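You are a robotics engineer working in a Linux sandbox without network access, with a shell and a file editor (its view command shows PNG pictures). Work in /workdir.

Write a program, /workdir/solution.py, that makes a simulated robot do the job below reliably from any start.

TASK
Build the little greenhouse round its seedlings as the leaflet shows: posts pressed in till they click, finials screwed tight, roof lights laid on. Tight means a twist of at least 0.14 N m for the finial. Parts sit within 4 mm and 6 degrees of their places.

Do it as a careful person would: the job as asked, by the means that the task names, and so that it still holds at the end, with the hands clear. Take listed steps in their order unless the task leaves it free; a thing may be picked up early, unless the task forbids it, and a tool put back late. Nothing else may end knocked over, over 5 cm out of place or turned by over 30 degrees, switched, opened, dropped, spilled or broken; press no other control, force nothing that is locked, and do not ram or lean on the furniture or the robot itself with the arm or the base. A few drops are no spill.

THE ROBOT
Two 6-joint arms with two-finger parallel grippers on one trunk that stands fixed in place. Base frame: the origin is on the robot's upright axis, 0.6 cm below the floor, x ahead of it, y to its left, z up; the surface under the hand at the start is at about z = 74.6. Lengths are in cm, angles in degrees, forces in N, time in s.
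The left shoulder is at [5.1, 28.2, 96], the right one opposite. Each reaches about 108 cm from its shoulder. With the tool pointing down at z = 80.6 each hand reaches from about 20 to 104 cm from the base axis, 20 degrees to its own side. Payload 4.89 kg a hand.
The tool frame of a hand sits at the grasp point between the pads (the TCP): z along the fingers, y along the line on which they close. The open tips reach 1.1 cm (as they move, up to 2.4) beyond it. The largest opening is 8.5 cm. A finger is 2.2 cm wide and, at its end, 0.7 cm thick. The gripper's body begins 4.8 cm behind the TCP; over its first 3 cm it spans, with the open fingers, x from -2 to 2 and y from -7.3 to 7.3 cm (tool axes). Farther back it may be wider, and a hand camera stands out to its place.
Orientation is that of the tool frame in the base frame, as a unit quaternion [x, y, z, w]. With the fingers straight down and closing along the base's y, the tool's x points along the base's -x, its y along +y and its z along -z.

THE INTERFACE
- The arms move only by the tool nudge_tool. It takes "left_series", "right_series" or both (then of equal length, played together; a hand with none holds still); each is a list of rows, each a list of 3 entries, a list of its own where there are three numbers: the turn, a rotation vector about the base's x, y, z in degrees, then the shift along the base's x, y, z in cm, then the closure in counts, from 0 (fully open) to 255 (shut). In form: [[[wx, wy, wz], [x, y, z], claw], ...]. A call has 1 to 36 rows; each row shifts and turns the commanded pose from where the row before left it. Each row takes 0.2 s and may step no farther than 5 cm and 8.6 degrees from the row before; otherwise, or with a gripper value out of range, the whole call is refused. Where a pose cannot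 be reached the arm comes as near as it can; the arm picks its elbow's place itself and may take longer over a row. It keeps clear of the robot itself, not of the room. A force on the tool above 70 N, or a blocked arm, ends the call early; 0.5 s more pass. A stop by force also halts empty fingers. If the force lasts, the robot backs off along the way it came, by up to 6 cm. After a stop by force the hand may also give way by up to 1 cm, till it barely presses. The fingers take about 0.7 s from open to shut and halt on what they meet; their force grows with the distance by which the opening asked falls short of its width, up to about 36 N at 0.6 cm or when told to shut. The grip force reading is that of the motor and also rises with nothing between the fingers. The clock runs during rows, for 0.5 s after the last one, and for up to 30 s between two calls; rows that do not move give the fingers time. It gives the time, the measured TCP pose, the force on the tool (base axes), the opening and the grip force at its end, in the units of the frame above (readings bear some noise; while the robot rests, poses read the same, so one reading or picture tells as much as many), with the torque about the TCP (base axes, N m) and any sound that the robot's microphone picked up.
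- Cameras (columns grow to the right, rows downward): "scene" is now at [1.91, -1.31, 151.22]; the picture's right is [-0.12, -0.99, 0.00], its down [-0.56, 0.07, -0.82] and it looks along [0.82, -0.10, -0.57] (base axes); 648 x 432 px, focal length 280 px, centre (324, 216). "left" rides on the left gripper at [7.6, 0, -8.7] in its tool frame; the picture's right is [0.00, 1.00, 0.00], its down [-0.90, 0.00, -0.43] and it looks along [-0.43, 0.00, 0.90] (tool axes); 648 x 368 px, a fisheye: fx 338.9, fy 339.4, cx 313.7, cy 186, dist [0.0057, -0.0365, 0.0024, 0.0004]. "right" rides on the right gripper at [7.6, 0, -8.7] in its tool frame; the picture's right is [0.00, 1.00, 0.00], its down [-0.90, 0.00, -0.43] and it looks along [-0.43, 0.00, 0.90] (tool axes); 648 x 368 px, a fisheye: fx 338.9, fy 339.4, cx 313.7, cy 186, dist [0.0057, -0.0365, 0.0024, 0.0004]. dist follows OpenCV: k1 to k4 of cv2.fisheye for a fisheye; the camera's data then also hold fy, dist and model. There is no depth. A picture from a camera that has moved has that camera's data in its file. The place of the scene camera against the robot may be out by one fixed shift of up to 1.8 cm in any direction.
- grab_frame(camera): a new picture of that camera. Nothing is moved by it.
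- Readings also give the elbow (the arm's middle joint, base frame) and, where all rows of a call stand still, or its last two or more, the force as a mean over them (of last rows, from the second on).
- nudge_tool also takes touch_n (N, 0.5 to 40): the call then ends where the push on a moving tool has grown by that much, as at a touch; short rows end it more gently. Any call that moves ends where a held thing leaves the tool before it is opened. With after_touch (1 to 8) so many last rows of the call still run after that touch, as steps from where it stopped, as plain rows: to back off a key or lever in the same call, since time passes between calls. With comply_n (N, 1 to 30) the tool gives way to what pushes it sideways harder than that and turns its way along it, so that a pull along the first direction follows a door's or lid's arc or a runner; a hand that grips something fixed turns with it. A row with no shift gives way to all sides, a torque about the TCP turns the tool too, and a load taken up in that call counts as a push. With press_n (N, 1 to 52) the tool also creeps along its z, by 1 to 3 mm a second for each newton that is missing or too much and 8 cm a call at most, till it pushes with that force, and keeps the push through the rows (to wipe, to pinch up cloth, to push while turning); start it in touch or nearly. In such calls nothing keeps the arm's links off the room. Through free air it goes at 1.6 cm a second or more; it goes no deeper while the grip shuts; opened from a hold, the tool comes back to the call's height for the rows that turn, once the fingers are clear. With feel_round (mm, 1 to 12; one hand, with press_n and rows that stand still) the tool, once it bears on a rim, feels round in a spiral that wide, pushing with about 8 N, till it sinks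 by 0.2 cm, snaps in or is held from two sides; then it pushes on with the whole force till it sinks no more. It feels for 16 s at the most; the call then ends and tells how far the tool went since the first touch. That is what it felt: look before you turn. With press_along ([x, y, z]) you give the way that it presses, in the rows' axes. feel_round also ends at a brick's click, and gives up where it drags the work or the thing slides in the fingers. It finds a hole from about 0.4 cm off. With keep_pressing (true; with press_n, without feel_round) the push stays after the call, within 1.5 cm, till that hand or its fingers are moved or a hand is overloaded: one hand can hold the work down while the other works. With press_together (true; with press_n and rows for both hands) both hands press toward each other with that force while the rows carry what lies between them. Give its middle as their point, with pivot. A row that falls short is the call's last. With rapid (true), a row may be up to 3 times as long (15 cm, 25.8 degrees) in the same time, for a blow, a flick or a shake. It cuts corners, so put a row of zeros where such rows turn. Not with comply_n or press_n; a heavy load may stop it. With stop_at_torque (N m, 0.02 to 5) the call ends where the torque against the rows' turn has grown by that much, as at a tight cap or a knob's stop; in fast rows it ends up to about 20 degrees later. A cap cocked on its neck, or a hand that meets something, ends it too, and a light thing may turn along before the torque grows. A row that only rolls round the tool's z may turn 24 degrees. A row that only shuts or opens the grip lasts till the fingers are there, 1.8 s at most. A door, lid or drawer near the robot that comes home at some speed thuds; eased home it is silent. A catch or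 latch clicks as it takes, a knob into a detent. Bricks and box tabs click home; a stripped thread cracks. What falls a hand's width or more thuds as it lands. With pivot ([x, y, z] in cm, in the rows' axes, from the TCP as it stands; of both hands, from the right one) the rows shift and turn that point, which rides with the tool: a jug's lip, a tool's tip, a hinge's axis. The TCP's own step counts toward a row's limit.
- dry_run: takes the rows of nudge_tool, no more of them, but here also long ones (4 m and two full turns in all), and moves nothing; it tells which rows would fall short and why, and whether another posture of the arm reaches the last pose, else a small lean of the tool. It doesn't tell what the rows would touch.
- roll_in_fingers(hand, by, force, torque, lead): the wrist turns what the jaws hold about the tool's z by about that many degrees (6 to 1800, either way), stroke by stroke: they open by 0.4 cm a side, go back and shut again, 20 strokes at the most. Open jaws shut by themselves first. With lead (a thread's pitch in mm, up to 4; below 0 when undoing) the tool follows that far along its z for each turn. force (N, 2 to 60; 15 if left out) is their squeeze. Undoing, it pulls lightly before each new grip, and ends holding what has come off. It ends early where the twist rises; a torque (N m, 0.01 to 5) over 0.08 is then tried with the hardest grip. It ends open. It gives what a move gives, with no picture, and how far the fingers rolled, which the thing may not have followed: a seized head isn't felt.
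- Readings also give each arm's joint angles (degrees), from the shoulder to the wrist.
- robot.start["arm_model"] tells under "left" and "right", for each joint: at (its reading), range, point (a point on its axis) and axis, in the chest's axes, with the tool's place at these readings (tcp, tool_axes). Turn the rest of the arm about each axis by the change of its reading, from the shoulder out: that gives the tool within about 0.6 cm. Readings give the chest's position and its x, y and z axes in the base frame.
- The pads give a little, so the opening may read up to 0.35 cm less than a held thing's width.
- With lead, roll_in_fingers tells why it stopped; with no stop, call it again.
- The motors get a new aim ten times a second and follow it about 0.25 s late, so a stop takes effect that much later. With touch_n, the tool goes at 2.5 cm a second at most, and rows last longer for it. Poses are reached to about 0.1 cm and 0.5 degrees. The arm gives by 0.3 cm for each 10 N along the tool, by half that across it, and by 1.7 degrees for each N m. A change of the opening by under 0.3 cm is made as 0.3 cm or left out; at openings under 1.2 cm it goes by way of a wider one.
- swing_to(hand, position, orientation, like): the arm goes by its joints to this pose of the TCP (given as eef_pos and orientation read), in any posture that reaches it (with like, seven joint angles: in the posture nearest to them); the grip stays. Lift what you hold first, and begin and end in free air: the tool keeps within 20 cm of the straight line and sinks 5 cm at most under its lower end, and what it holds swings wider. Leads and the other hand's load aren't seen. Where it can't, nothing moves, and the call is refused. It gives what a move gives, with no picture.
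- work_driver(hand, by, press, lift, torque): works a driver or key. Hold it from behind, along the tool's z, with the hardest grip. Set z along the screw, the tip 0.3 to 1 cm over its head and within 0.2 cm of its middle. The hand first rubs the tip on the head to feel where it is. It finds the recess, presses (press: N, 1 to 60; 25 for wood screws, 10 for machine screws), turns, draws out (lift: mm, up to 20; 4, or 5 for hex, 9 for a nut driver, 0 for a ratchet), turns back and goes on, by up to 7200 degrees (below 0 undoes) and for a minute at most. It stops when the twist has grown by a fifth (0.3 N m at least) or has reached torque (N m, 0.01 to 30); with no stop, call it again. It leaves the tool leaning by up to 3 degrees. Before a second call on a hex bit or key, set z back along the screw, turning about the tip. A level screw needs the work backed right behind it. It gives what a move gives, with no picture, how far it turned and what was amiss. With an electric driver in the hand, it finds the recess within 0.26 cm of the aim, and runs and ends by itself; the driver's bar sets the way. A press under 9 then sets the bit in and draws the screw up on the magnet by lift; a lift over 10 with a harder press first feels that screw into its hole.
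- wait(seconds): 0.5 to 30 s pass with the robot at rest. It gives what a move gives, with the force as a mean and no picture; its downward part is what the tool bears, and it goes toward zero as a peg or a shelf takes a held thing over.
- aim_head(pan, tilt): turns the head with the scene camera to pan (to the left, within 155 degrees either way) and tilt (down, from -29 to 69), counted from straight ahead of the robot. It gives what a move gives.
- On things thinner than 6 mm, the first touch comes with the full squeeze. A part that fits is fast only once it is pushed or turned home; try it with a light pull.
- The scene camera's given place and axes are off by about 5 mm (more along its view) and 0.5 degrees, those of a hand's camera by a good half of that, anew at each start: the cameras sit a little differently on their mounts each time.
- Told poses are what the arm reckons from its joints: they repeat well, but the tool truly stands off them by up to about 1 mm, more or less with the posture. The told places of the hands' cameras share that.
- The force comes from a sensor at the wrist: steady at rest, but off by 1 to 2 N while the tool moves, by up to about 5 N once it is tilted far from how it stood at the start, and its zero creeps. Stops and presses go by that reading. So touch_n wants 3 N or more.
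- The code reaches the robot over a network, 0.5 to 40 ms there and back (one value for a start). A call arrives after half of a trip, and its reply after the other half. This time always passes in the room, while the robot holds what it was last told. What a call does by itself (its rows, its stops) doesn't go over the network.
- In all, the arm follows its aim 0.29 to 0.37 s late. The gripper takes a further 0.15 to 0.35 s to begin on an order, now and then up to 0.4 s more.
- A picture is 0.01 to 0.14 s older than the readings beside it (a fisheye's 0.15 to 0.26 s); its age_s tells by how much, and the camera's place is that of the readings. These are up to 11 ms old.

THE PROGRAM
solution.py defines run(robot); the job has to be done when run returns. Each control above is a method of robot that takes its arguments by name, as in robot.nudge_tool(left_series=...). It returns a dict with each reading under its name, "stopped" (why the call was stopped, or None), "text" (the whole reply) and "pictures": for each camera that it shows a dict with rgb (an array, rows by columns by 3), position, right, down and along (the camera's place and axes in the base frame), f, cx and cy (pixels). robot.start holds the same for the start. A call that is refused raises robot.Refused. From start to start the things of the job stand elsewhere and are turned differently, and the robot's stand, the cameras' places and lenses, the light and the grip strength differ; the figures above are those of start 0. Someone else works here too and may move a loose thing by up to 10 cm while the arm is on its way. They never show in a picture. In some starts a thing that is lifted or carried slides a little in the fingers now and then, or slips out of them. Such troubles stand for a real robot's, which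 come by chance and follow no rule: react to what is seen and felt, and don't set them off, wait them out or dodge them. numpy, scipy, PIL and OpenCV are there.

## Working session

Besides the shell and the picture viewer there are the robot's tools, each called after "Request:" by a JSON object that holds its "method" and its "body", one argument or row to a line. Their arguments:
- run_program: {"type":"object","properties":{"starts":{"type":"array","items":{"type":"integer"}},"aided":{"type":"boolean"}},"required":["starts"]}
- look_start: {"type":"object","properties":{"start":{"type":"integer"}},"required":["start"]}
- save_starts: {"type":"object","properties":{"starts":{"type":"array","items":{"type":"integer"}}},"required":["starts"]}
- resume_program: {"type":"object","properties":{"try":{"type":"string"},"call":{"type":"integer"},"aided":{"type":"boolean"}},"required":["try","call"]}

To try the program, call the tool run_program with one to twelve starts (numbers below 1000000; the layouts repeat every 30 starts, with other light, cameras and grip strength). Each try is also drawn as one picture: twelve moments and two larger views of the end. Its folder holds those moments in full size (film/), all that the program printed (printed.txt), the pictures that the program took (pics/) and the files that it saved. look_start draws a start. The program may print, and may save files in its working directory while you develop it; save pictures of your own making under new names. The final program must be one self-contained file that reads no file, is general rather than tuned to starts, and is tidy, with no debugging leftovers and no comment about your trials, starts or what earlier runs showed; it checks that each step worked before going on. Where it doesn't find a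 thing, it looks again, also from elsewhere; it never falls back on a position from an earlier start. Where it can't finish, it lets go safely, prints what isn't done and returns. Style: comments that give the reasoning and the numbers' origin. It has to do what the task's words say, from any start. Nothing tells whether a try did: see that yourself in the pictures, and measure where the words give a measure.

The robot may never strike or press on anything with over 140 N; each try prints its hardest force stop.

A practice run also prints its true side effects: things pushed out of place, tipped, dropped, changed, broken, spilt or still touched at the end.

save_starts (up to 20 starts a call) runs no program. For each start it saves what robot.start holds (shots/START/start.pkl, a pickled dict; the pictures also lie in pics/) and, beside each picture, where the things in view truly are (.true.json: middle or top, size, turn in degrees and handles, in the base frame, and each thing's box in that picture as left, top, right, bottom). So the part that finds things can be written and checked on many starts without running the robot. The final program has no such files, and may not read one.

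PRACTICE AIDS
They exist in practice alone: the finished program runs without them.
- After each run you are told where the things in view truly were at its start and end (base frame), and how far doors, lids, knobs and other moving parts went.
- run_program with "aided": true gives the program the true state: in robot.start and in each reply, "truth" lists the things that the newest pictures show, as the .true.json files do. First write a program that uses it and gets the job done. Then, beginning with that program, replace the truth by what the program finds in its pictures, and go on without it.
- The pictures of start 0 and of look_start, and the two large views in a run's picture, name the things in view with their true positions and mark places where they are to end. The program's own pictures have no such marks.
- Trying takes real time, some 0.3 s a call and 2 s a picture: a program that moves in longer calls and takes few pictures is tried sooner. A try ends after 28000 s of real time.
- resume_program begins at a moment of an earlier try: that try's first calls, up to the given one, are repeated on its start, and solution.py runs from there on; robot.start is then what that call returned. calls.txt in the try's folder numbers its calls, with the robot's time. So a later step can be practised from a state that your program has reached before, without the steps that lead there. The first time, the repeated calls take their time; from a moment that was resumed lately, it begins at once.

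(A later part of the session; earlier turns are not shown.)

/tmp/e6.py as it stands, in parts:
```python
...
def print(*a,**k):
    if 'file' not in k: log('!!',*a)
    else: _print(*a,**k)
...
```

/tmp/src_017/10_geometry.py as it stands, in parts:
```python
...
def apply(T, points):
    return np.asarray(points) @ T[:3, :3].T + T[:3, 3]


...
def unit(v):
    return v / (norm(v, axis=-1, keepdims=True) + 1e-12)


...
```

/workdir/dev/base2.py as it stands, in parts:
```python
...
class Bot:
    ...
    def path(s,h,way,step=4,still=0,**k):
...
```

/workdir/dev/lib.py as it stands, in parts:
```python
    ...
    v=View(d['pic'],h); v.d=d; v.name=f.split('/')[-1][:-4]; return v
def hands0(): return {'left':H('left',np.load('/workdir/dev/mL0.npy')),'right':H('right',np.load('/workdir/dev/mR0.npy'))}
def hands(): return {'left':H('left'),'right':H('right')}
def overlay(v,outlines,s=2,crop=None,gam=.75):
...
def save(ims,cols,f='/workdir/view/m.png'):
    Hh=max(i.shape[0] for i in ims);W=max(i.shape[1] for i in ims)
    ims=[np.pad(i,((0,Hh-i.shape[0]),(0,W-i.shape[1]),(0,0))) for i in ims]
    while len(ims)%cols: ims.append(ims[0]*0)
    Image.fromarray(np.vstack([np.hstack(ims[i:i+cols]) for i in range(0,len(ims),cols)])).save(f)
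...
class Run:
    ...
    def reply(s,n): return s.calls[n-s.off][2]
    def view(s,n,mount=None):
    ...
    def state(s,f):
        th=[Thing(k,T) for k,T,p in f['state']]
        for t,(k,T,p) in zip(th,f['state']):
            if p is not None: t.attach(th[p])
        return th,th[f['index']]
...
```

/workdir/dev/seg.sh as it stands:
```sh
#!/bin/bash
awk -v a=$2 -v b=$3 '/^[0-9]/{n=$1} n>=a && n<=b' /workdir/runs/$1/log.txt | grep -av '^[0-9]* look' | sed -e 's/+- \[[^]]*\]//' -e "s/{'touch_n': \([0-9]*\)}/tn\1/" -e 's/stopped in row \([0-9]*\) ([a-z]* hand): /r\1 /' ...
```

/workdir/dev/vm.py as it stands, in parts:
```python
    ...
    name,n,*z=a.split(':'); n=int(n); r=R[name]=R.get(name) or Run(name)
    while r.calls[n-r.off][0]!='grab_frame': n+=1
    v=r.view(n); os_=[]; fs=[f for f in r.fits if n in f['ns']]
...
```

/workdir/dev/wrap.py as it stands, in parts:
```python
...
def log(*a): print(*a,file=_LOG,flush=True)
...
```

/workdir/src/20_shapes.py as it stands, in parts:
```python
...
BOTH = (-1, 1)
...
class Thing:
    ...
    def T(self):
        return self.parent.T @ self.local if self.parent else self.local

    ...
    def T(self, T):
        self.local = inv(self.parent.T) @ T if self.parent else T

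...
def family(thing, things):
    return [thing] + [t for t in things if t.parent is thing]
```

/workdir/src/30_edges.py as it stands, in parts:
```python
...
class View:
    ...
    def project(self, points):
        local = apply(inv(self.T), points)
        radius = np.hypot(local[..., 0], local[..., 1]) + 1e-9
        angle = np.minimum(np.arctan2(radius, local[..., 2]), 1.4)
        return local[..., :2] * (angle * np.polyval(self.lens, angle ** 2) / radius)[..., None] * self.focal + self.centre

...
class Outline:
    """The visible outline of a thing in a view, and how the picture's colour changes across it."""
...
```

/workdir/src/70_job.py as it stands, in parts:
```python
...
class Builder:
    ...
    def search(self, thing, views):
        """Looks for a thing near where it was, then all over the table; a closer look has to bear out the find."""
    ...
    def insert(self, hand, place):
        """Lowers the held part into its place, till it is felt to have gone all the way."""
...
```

View /workdir/view/m.png

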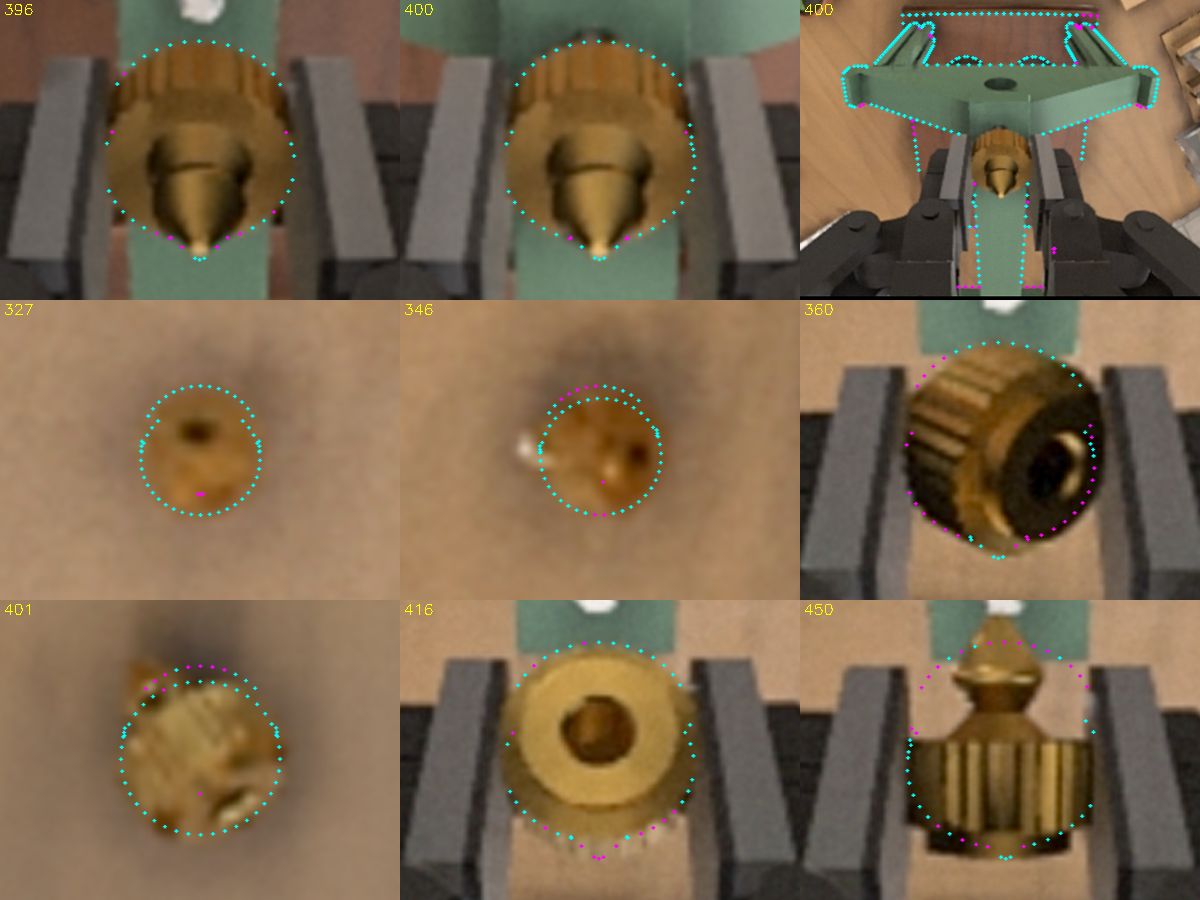

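```bash
cd /workdir && cat > dev/t23.py <<'EOF'
import sys,glob,re
for d in sorted(sum([glob.glob(f'/workdir/runs/{p}*') for p in sys.argv[1:]],[])):
    on=False; n=0
    for l in open(d+'/log.txt'):
        if l[0].isdigit(): n=int(l.split()[0])
        if l.startswith('gauge finial'): on=True; out=['g%.2f'%float(l.split()[2])]
        elif on and l.startswith('height'): out.append('h%.2f'%float(l.split()[1]))
        elif on and 'feel_round' in l: out.append('FR')
        elif on and 'TOUCH' in l: out.append('w'+re.search(r' w ([\d.]+)',l)[1])
        elif on and 'roll_' in l: on=False; print(d.split('/')[-1].replace('_start','/'),n,*out,'THUD' if 'thud' in l else '',end=' | ')
    print()
EOF
python dev/t23.py 016 019
```

```text
016/0 543 g-0.16 w2.11 h0.69 w2.11 h0.68  | 016/0 572 g-0.03 w2.11 h0.87 w2.11 FR w2.11 h0.61  | 
016/12 501 g-0.05 w2.15 h0.71 w2.15 h0.68  | 016/12 530 g-0.10 w2.15 h0.71 w2.15 h0.70  | 

016/14 458 g-0.08 w2.2 h0.68 w2.2 h0.67  | 016/14 482 g-0.18 w2.16 h0.72 w2.16 h0.71  | 
016/15 469 g-0.06 w2.2 h0.66 w2.2 h0.67  | 016/15 495 g-0.16 w2.16 h0.73 w2.16 h0.70  | 
016/16 437 g-0.26 w2.16 h0.69 w2.16 h0.68  | 016/16 459 g-0.21 w2.19 h0.71 w2.19 h0.71  | 
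016/18 462 g-0.19 w2.16 h0.75 w2.16 h0.74  | 016/18 489 g-0.00 w2.12 h0.83 w2.12 FR w2.12 h0.59  | 
016/19 556 g-0.04 w2.16 h0.71 w2.16 h0.68  | 016/19 593 g0.17 w2.12 h0.68 w2.12 h0.66  | 
016/3 455 g-0.16 w2.12 h0.69 w2.12 h0.66  | 016/3 495 g-0.08 w2.12 h0.68 w2.12 h0.67  | 
016/5 428 g-0.08 w2.11 h0.71 w2.11 h0.71  | 016/5 466 g-0.14 w2.21 h0.70 w2.21 h0.70  | 
016/6 471 g-0.05 w2.17 h0.87 w2.17 FR w2.13 h0.56  | 016/6 510 g-0.12 w2.13 h0.73 w2.13 h0.73  | 
016/9 441 g-0.07 w2.13 h0.86 w2.13 h0.67 w2.13 h0.66  | 016/9 481 g-0.11 w2.21 h0.72 w2.21 h0.70  | 
019/10 314 g-0.11 w2.2 h0.67 w2.2 h0.65  | 
019/11 272 g-0.18 w2.16 h0.70 w2.16 h0.69  | 019/11 351 g-0.06 w2.16 h0.68 w2.16 h0.67  | 
019/13 523 g-0.47 h-0.50 h-0.50 THUD | 
019/17 382 g-0.07 w2.16 h0.72 w2.16 h0.66  | 019/17 404 g0.00 w2.19 h0.73 w2.16 h0.60 THUD | 019/17 477 g0.09 w2.16 h0.70 w2.16 h0.69  | 
019/2 371 g-0.21 w2.28 h0.58 w2.28 h0.57 THUD | 


019/8 406 g-0.12 w2.16 h0.68 w2.16 h0.65  | 019/8 463 g-0.06 w2.16 h0.68 w2.16 h0.67  | 
```

```bash
cd /workdir && cat dev/t17.py; cat > dev/t24.py <<'EOF'
# stud zoom at first measure of each finial insertion
import sys; sys.path.insert(0,'/workdir/dev')
from lib import *
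ims=[]
for a in sys.argv[1:]:
    name,n=a.split(':'); name=name.replace('/','_start'); r=Run(name); n=int(n)
    fs=[f for f in r.fits if f['n']<n and f['state'][f['index']][0]=='plinth']; ns=sorted({f['n'] for f in fs})[-2:]
    last=[f for f in fs if f['n']==ns[1]][0]
    for k in ns:
        v=r.view(k); th,h=r.state(last); h.T=last['after']
        fin=min([t for t in th if t.kind=='finial'],key=lambda t:norm(t.T[:3,3]-last['T'][:3,3]))
        c=min([apply(h.T,(9.8*i,0,19)) for i in BOTH],key=lambda c:norm(c-fin.T[:3,3])); p=v.project(c); s=5
        im=cv2.warpAffine((255*(v.rgb/255.)**.7).astype(np.uint8),np.array([[s,0,150-s*p[0]],[0,s,130-s*p[1]]]),(300,220),flags=cv2.INTER_CUBIC)
        an=np.linspace(0,6.28,20); 
        for q in (v.project(c+.3*np.stack([np.cos(an),np.sin(an),0*an],-1))-p)*s+(150,130): cv2.circle(im,(int(q[0]),int(q[1])),1,(255,0,255),-1)
        cv2.putText(im,a,(3,14),0,.5,(255,255,0),1); ims.append(im)
save(ims,4)
EOF
python dev/t24.py 019/17:404 016/0:572 016/18:489 016/6:471 016/9:441 019/17:382 016/12:501 016/14:458
```

```text
import sys,re; sys.path.insert(0,'/workdir/dev')
from lib import *
np.set_printoptions(precision=2,suppress=True)
# where feel_round went, in tool axes; and sideways force at the end of each insertion
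for d in sorted(glob.glob(f'/workdir/runs/{sys.argv[1]}*')):
    r=Run(d.split('/')[-1]); L=open(d+'/log.txt').read().split('\n')
    for l in L:
        if l.startswith('>> install'): kind=re.match(r'>> install ([a-z ]*) \[',l)[1]
        if 'feel_round' in l and l[0].isdigit():
            n=int(l.split()[0]); h='left' if l.split()[2]=='l' else 'right'
            a,b=r.reply(n-1),r.reply(n); R=Rotation.from_quat(a[h+'_orientation']).as_matrix()
            y=R[:,1]; x=unit(np.cross(y,(0,0,-1))); A=np.array([x,y,(0,0,1)])
            print(d[-2:],n,kind,h[0],'tilt %.0f'%np.degrees(np.arccos(-R[2,2])),'moved',A@(np.array(b[h+'_eef_pos'])-a[h+'_eef_pos']),'F before',A@a[h+'_force'],'T',A@a[h+'_wrist_torque'],'dt %.1f'%(b['time']-a['time']),str(b['stopped'])[:90])
```

View /workdir/view/m.png

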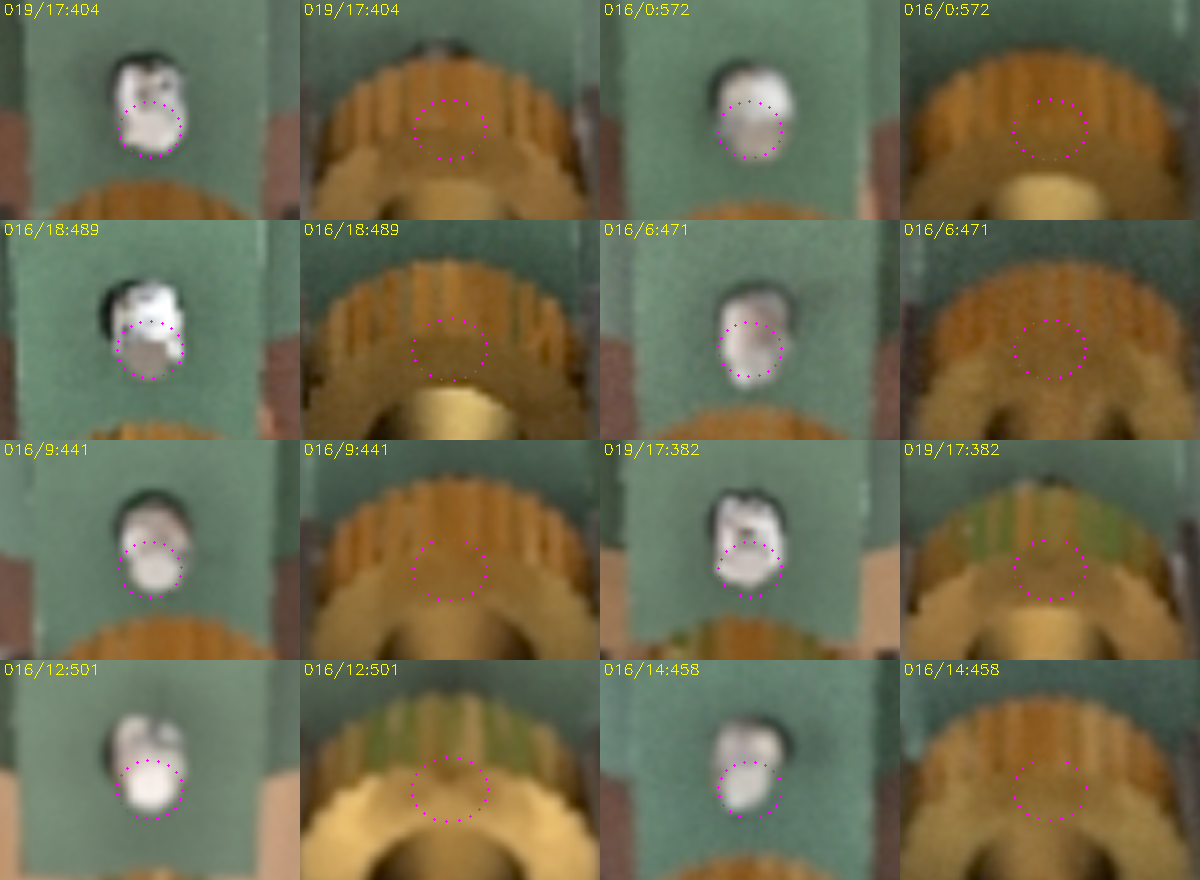

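```bash
cd /workdir && python dev/t17.py 016 | grep finial | cut -c1-110; cat > dev/t25.py <<'EOF'
import sys,re; sys.path.insert(0,'/workdir/dev')
from lib import *
np.set_printoptions(precision=2,suppress=True)
K=sys.argv[1]; out=[]
for d in sorted(sum([glob.glob(f'/workdir/runs/{p}*') for p in sys.argv[2:]],[])):
    r=Run(d.split('/')[-1]); on=False
    for l in open(d+'/log.txt'):
        if l[0].isdigit(): n=int(l.split()[0]); h={'l':'left','r':'right'}[l.split()[2][0]]
        if l.startswith('gauge '+K): on=True; free=None
        if on and 'touch_n' in l and free is None: free=n-1 if r.calls[n-1-r.off][0]!='grab_frame' else n-2
        if on and l.startswith('height'):
            on=False; a,b=r.reply(free),r.reply(n); R=Rotation.from_quat(a[h+'_orientation']).as_matrix()
            y=R[:,1]; x=unit(np.cross(y,(0,0,-1))); A=np.array([x,y,(0,0,1)])
            out.append([float(l.split()[1]),*A@(np.array(b[h+'_force'])-a[h+'_force']),*(A@(np.array(b[h+'_eef_pos'])-a[h+'_eef_pos']))[:2]])
out=np.array(out); print(out[np.argsort(out[:,0])]); print(np.median(out,0))
EOF
python dev/t25.py finial 016 019_start1
python - <<'EOF'
import sys; sys.path.insert(0,'/workdir/dev')
from lib import *
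r=Run('019_start2'); ims=[]
for n in (450,416,360):
    v=r.view(n); p=v.project(apply(v.fingers.T,(0,0,1.6))); s=7
    ims.append(cv2.warpAffine((255*(v.rgb/255.)**.7).astype(np.uint8),np.array([[s,0,250-s*p[0]],[0,s,330-s*p[1]]]),(500,600),flags=cv2.INTER_CUBIC))
save(ims,3)
EOF
```

```text
t0 569 finial l tilt 1 moved [-0.37  0.02 -0.28] F before [-0.46  0.67  0.3 ] T [0.15 0.08 0.  ] dt 17.3 None
18 486 finial l tilt 0 moved [-0.28 -0.05 -0.24] F before [ 0.8  -0.59 -0.5 ] T [-0.06 -0.05  0.03] dt 17.3 No
t6 468 finial r tilt 0 moved [-0.28  0.24 -0.3 ] F before [ 1.12 -0.01  2.3 ] T [-0.02 -0.14 -0.01] dt 17.2 No
[[-0.5   0.88  0.45  0.5   0.05  0.02]
 [ 0.66 -0.23  0.39  0.9  -0.08  0.04]
 [ 0.67 -0.48  0.17  0.9  -0.01 -0.05]
 [ 0.68 -0.74  0.82  0.5  -0.01 -0.02]
 [ 0.68  0.02 -0.41  1.3  -0.01  0.04]
 [ 0.68 -1.08  0.86  0.5  -0.   -0.07]
 [ 0.68 -0.21  0.08  0.9  -0.01  0.02]
 [ 0.69 -1.41  0.02 -0.8  -0.03  0.06]
 [ 0.69  0.15  0.72  1.    0.04  0.  ]
 [ 0.69  0.62  0.68  1.5  -0.05 -0.03]
 [ 0.7  -0.68  0.84  1.   -0.01 -0.06]
 [ 0.7  -0.17  0.27  1.    0.   -0.04]
 [ 0.7  -0.93 -1.14  0.8  -0.02 -0.06]
 [ 0.71 -0.55 -0.47  1.9  -0.04  0.04]
 [ 0.71 -0.4  -0.58  0.4  -0.02 -0.01]
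 [ 0.71 -1.   -0.09  1.4  -0.01  0.06]
 [ 0.71  0.05 -0.59  0.6  -0.01  0.  ]
 [ 0.71 -0.77  0.74  1.3  -0.04 -0.05]
 [ 0.72 -0.31  0.09  1.4   0.06  0.01]
 [ 0.72 -0.59 -0.56  1.7  -0.03  0.01]
 [ 0.72 -0.35  0.58  1.5  -0.05  0.04]
 [ 0.73 -1.73 -0.52  1.3   0.01  0.01]
 [ 0.73 -0.75  0.65  1.   -0.02  0.07]
 [ 0.73 -0.25  0.26  1.4  -0.12  0.04]
 [ 0.75  0.27  0.24  1.4   0.04  0.05]
 [ 0.83  0.25 -0.37  0.2   0.   -0.01]
 [ 0.86 -1.12  0.23  0.2  -0.02  0.07]
 [ 0.87 -0.51  0.53  1.   -0.08  0.  ]
 [ 0.87  0.29  0.12  1.4   0.02 -0.07]]
[ 0.71 -0.4   0.23  1.   -0.01  0.01]
```

View /workdir/view/m.png

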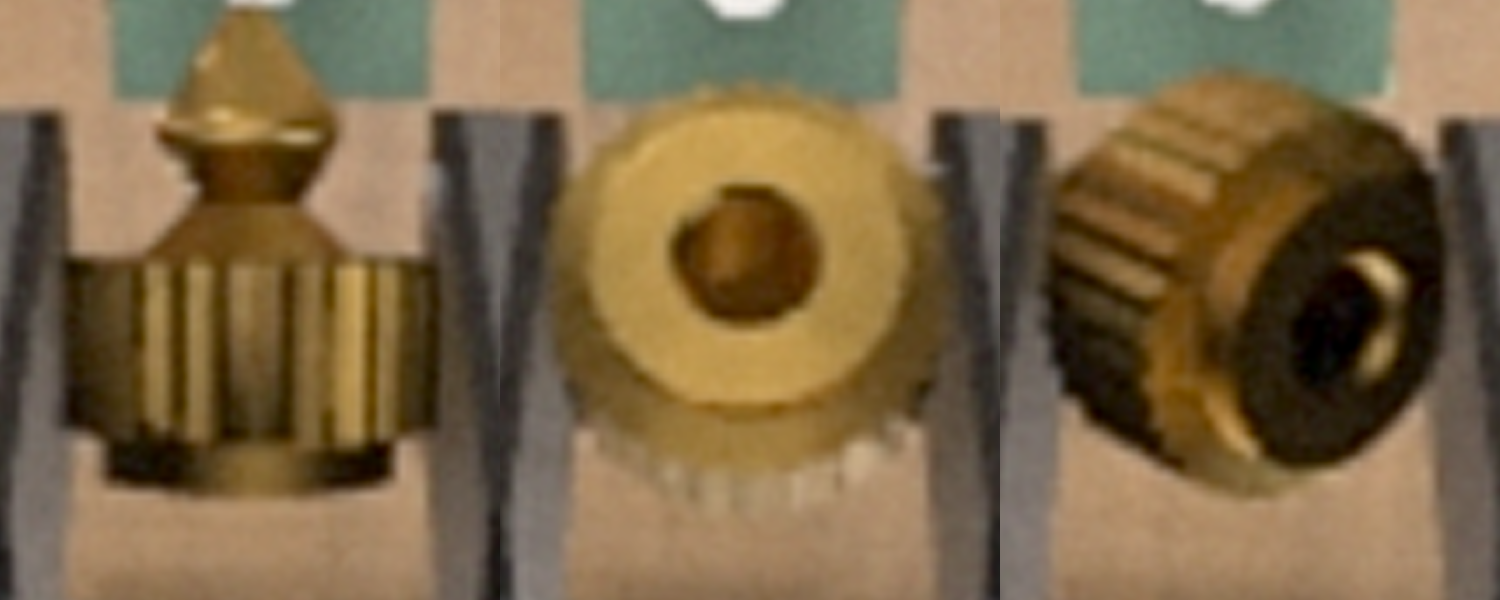

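```bash
cd /workdir; for k in post gable beam; do python dev/t25.py $k 016 | tail -$([ $k = post ] && echo 7 || echo 12); done; python dev/t17.py 016 | grep -v finial | cut -c1-60;  python dev/t17.py 019 | grep -v finial | cut -c1-60; dev/seg.sh 019_start17 289 298 120 | grep -av checkpoint; dev/seg.sh 019_start2 47 51 120| grep -av checkpoint;  dev/seg.sh 019_start11 308 311 120| grep -av checkpoint; dev/seg.sh 019_start8 202 205 120| grep -av checkpoint
```

```text
 [ 0.16  0.11  0.62  0.5  -0.06 -0.15]
 [ 0.16  0.75  0.54  1.   -0.02  0.05]
 [ 0.17 -0.46 -1.36  1.9  -0.07 -0.12]
 [ 0.19  0.14 -0.49  0.8   0.01 -0.11]
 [ 0.3  -0.16  1.79  0.6  -0.12  0.05]
 [ 1.07 -0.5  -0.03  0.8  -0.09  0.03]]
[ 0.12 -0.06  0.01  1.   -0.    0.01]
 [ 0.68  0.61 -0.04  0.6   0.01 -0.06]
 [ 0.7  -0.22  0.29  0.6   0.12  0.01]
 [ 0.72  0.48  0.37  0.8   0.02  0.04]
 [ 0.74 -0.2   0.    1.3   0.1  -0.01]
 [ 0.76  0.53  1.02  0.8   0.04 -0.1 ]
 [ 0.79 -0.33  0.37  1.    0.    0.08]
 [ 0.79  0.14  0.15  0.9   0.04  0.01]
 [ 0.82 -0.21  0.08  0.5   0.03 -0.17]
 [ 0.85  0.59  0.14  0.5  -0.    0.01]
 [ 0.91  0.21 -0.08  0.9   0.01 -0.08]
 [ 0.98  1.09  0.83  2.   -0.04  0.  ]]
[ 0.68  0.17  0.01  1.05  0.01 -0.01]
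[[ 0.02  0.24  0.44  1.4   0.11  0.02]
 [ 0.04 -0.39 -0.22  0.4   0.02  0.01]
 [ 0.05  0.18  0.31  1.4   0.05  0.03]
 [ 0.06  0.56 -0.74  0.4   0.03 -0.  ]
 [ 0.07 -0.28 -0.02  0.8   0.07  0.01]
 [ 0.08  0.17  0.23  1.8   0.02 -0.07]
 [ 0.09  0.08  0.32  1.5   0.02 -0.07]
 [ 0.09 -0.28 -0.23  1.    0.15 -0.  ]
 [ 0.1   0.74  0.19  1.4   0.1  -0.01]
 [ 0.13 -0.18 -0.21  1.1  -0.13  0.05]]
[0.08 0.12 0.09 1.25 0.04 0.  ]
12 420 gable l tilt 1 moved [-0.13 -0.21 -0.83] F before [ 0
12 448 gable l tilt 0 moved [-0.17 -0.14 -0.82] F before [ 0
14 384 gable l tilt 0 moved [ 0.4  -0.62 -0.72] F before [ 0
15 234 post l tilt 0 moved [ 0.06  0.03 -1.01] F before [-0.
15 423 gable r tilt 1 moved [-0.09  0.27 -0.5 ] F before [-0
19 481 gable l tilt 0 moved [ 0.03 -0.   -0.68] F before [ 0
19 509 gable l tilt 3 moved [ 0.29 -0.   -0.8 ] F before [-0
t3 182 post r tilt 1 moved [-0.18 -0.14 -1.07] F before [0.0
t5 354 gable r tilt 1 moved [ 0.11 -0.01 -0.68] F before [ 3
t6 394 gable l tilt 1 moved [ 0.15  0.17 -0.87] F before [ 0
t6 418 gable l tilt 1 moved [ 0.18  0.12 -0.77] F before [ 0
13 172 post l tilt 52 moved [-0.15  0.04 -0.18] F before [-0
13 224 gable l tilt 1 moved [ 0.01  0.2  -0.03] F before [-0
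17 357 beam r tilt 1 moved [ 0.01 -0.11 -0.77] F before [-0.
t2 281 gable l tilt 1 moved [-0.08 -0.19 -0.72] F before [ 1
 fit 289 plinth [-0.1 -0.03 0.02 0. 0. 0.06] 0.79/0.74 of 628
inspect gable
 fit 289 gable [-0.05 0.07 0.11 0.02 0.66 0.06] 0.84/0.76 of 129
>> install beam [0. 0. 17.1]|0
>> grasp beam[62.62 1.84 74.15] right tilt 0 cost 0.4
290 r 15 [-11.97 26.6 -22.6 ] 141 p [62.4 -1.35 84.69] F [0.1 -0.2 1.1] w 3.75
 fit 291 beam [0.06 -0.02 0. 0. 0. -0.12] 0.86/0.76 of 100
292 r 2 [0.08 -0.03 -3.47] 141 p [62.46 -1.37 81.2] F [0.4 0.1 1.0] w 3.75
 fit 293 beam [0. 0.04 0. 0. 0. 0.01] 0.78/0.73 of 92
 fit 293 beam [0. 0.04 0. 0. 0. 0.01] 0.78/0.72 of 92
294 r 2 [0.03 0.04 0.02] 141 p [62.51 -1.29 81.21] F [0.8 0.8 1.3] w 3.75
295 r 12 [-0.02 -0.04 -4.49] 141 tn4 p [62.54 -1.31 76.81] F [0.4 -0.4 1.6] w 3.75
296 r 1 [0. 0. 0.] 255 p [62.54 -1.32 76.81] F [0.4 -0.5 1.5] w 0.0
>> let_go 
297 r 1 [0. 0. 0.] 225 p [62.54 -1.32 76.81] F [0.4 -0.3 1.6] w 0.99
298 r 4 [0. 0. 4.5] 225 p [62.54 -1.3 81.29] F [0.2 0.4 0.8] w 0.99
!! the fingers have missed the beam; trying again
>> find_again beam[62.69 1.86 74.15]
47 r 2 [-0.03 0.09 -0.03] 141 p [60.7 -19.65 80.38] F [0.1 0.8 0.6] w 3.81
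48 r 12 [-0.04 0. -4.54] 141 tn4 p [60.62 -19.64 75.8] F [0.0 1.4 0.6] w 3.81
49 r 1 [0. 0. 0.] 255 p [60.63 -19.63 75.8] F [0.0 1.5 0.2] w 0.0
>> let_go 
50 r 1 [0. 0. 0.] 225 p [60.63 -19.63 75.8] F [-0.2 0.9 0.4] w 0.99
51 r 4 [0. 0. 4.5] 225 p [60.6 -19.64 80.26] F [0.1 1.3 0.3] w 0.99
!! the fingers have missed the beam; trying again
>> find_again beam[62.54 -16.91 73.12]
 fit 308 finial [0.09 0. 0. 0. 0. 0.04] 0.60/0.59 of 51
 fit 308 finial [0.1 -0.01 0. 0. 0. 0.56] 0.67/0.67 of 53
309 l 2 [0.13 0.07 -0.01] 147 p [82.37 34.56 80.53] F [-0.3 0.4 0.4] w 3.63
310 l 12 [0.01 -0.01 -4.5 ] 147 tn4 p [82.42 34.58 76.9] F [-0.1 0.4 0.9] w 3.63 r12 TOUCH
311 l 3 [0. 0. 4.] 147 p [82.4 34.57 80.88] F [-0.2 0.0 -0.3] w 3.63
!! the arm meets something on its way to the finial; trying again
>> find_again finial[82.79 34.44 73.23]
 fit 202 gable [-0.02 0. 0. -0. 0.05 0.1 ] 0.71/0.62 of 127
 fit 202 gable [-0.02 0. 0. 0.08 0.08 0.1 ] 0.69/0.60 of 127
203 l 2 [-0.22 0.38 -1.06] 195 p [83.83 35.24 80.23] F [2.7 -10.8 41.2] w 2.0
204 l 14 [-0.41 3.15 -4.41] 195 tn4 p [83.89 35.38 80.29] F [0.2 -1.6 6.7] w 2.0 r3 TOUCH
205 l 3 [0.2 -2.56 3.06] 195 p [84.07 32.79 83.14] F [0.0 -1.1 1.5] w 2.0
!! the arm meets something on its way to the gable; trying again
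>> find_again gable[82.8 45.51 73.91]
```

```bash
cd /workdir && cat > dev/t26.py <<'EOF'
# dowel zoom at the measures of a gable insertion
import sys; sys.path.insert(0,'/workdir/dev')
from lib import *
ims=[]
for a in sys.argv[1:]:
    name,n=a.split(':'); name=name.replace('/','_start'); r=Run(name); n=int(n)
    fs=[f for f in r.fits if f['n']<n and f['state'][f['index']][0]=='plinth']; ns=sorted({f['n'] for f in fs})[-2:]
    last=[f for f in fs if f['n']==ns[1]][0]
    v=r.view(ns[1]); th,h=r.state(last); h.T=last['after']
    g=min([t for t in th if t.kind=='gable'],key=lambda t:norm(t.T[:3,3]-last['T'][:3,3]))
    im=overlay(v,[Outline(v,t,th,4) for t in family(h,th)+[g] if t.kind!='pot'],2.4)
    ims.append(im[:520,480:1080])
save(ims,2)
EOF
python dev/t26.py 016/12:420 016/14:384 016/6:394 016/15:423
```

```text
(no output)
```

View /workdir/view/m.png

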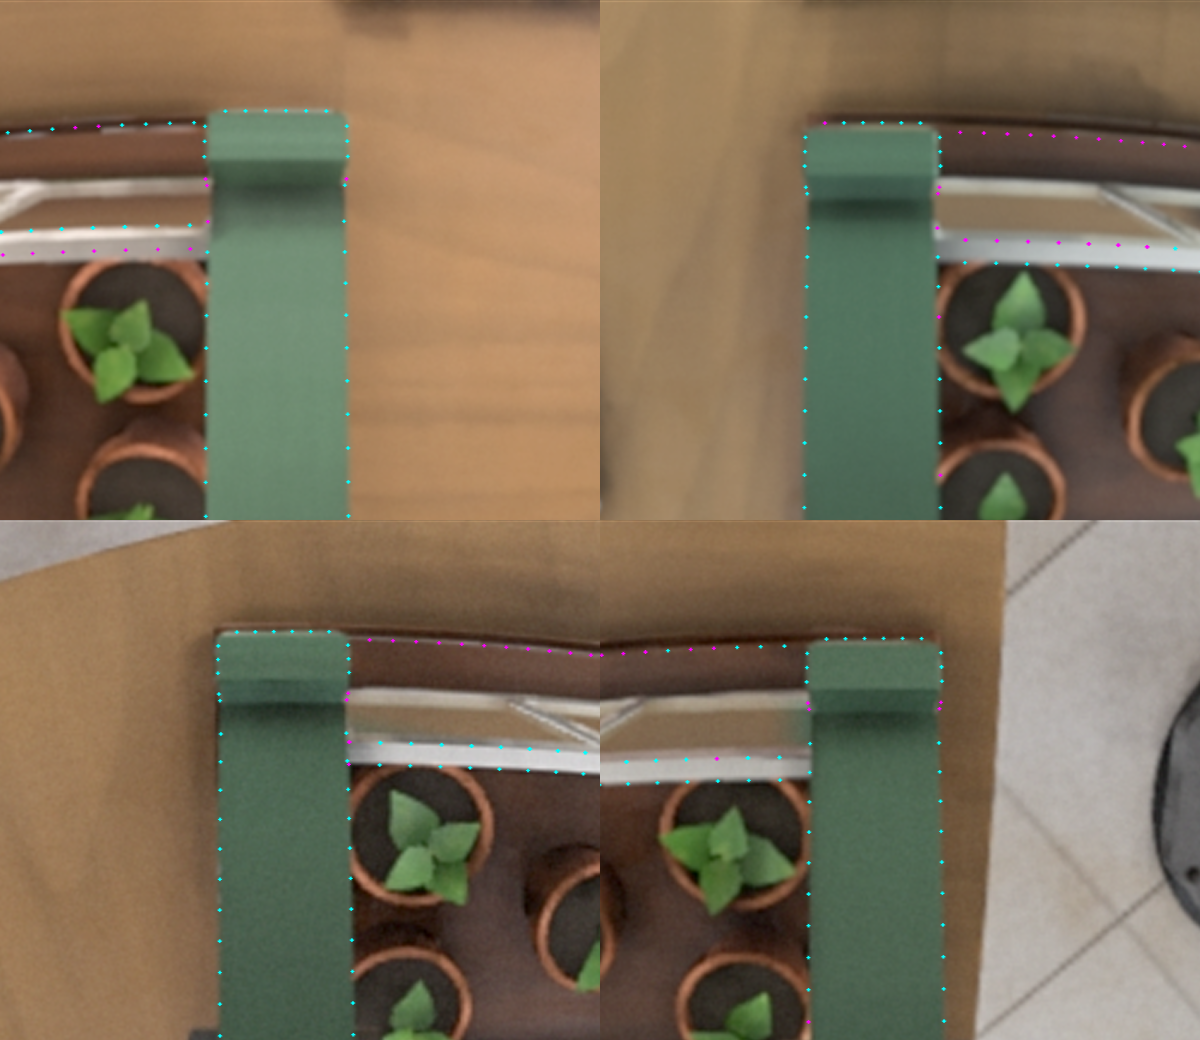

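```bash
cd /workdir && cat runs/019*/log.txt | grep -a 'roll_' | sed -e 's/.*by.: \([-0-9]*\).* w \([0-9]\.[0-9]\)[0-9]*/\1 w\2/' -e 's/fingers rolled.*strokes: [0-9]*//' | sort | uniq -c; dev/seg.sh 019_start2 448 506 100 | grep -a 'gauge\|height\|roll_\|round' | tr '\n' ';' | cut -c1-1500
```

```text
      1 -900 w1.2 
      1 -900 w1.2  stopped: it turns too hard, or the strokes slip, at about 0.08 N m
      2 800 w0.0  stopped: the jaws are shut, and hold nothing
      2 800 w0.0 heard: thud  stopped: the grip shut on nothing
      3 800 w0.5 heard: thud  stopped: the grip shut on nothing
      9 800 w1.2 
      1 800 w1.2  stopped: it turns too hard, or the strokes slip, at about 0.03 N m
     13 800 w3.2 
      1 800 w3.2  stopped: the twist at the wrist rose to the torque asked for
      1 800 w3.3 
      6 800 w3.3  stopped: the twist at the wrist rose to the torque asked for
height 0.9673907922629894;460 r 2 [0. 0. 0.] 255 {'press_n': 8 'feel_round': 3 'press_along': [0 0 -1]} p [83.07 -4.13 93.91] ;height 0.17794408625930203;463 roll_ r 0 {'by': 800 'force': 20 'torque': 0.2 'lead': 1} p [82.68 -4.19 93.9] F [0.3 -0.3 0.5] ;465 roll_ r 0 {'by': 800 'force': 20 'torque': 0.2 'lead': 1} p [82.96 -4.28 94.05] F [-0.7 0.2 0.7];467 roll_ r 0 {'by': 800 'force': 20 'torque': 0.2 'lead': 1} p [82.93 -4.23 93.9] F [0.1 -0.1 0.7] ;469 roll_ r 0 {'by': 800 'force': 20 'torque': 0.2 'lead': 1} p [82.94 -4.21 93.88] F [0.0 -0.4 0.6];474 roll_ r 0 {'by': 800 'force': 20 'torque': 0.2 'lead': 1} p [83.03 -4.27 94.01] F [0.5 0.0 0.5] ;479 roll_ r 0 {'by': 800 'force': 20 'torque': 0.2 'lead': 1} p [82.98 -4.22 93.85] F [0.2 0.1 0.9] ;484 roll_ r 0 {'by': 800 'force': 20 'torque': 0.2 'lead': 1} p [82.89 -4.23 93.93] F [0.5 0.3 0.9] ;489 roll_ r 0 {'by': 800 'force': 20 'torque':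 0.2 'lead': 1} p [83.13 -4.33 93.96] F [-0.1 -0.8 1.3;494 roll_ r 0 {'by': 800 'force': 20 'torque': 0.2 'lead': 1} p [82.95 -4.27 93.92] F [-0.2 -0.2 0.9;499 roll_ r 0 {'by': 800 'force': 20 'torque': 0.2 'lead': 1} p [83.09 -4.29 93.9] F [-0.3 0.1 1.4] ;504 roll_ r 0 {'by': -900 'force': 30 'lead': -1} p [83.02 -4.16 94.13] F [-0.6 0.3 1.0] w 1.29 fing;505 roll_ r 0 {'by': -900 'force': 30 'lead': -1} p [83.01 -4.18 94.47] F [0.1 0.2 1.0] w 1.29 finge;
```

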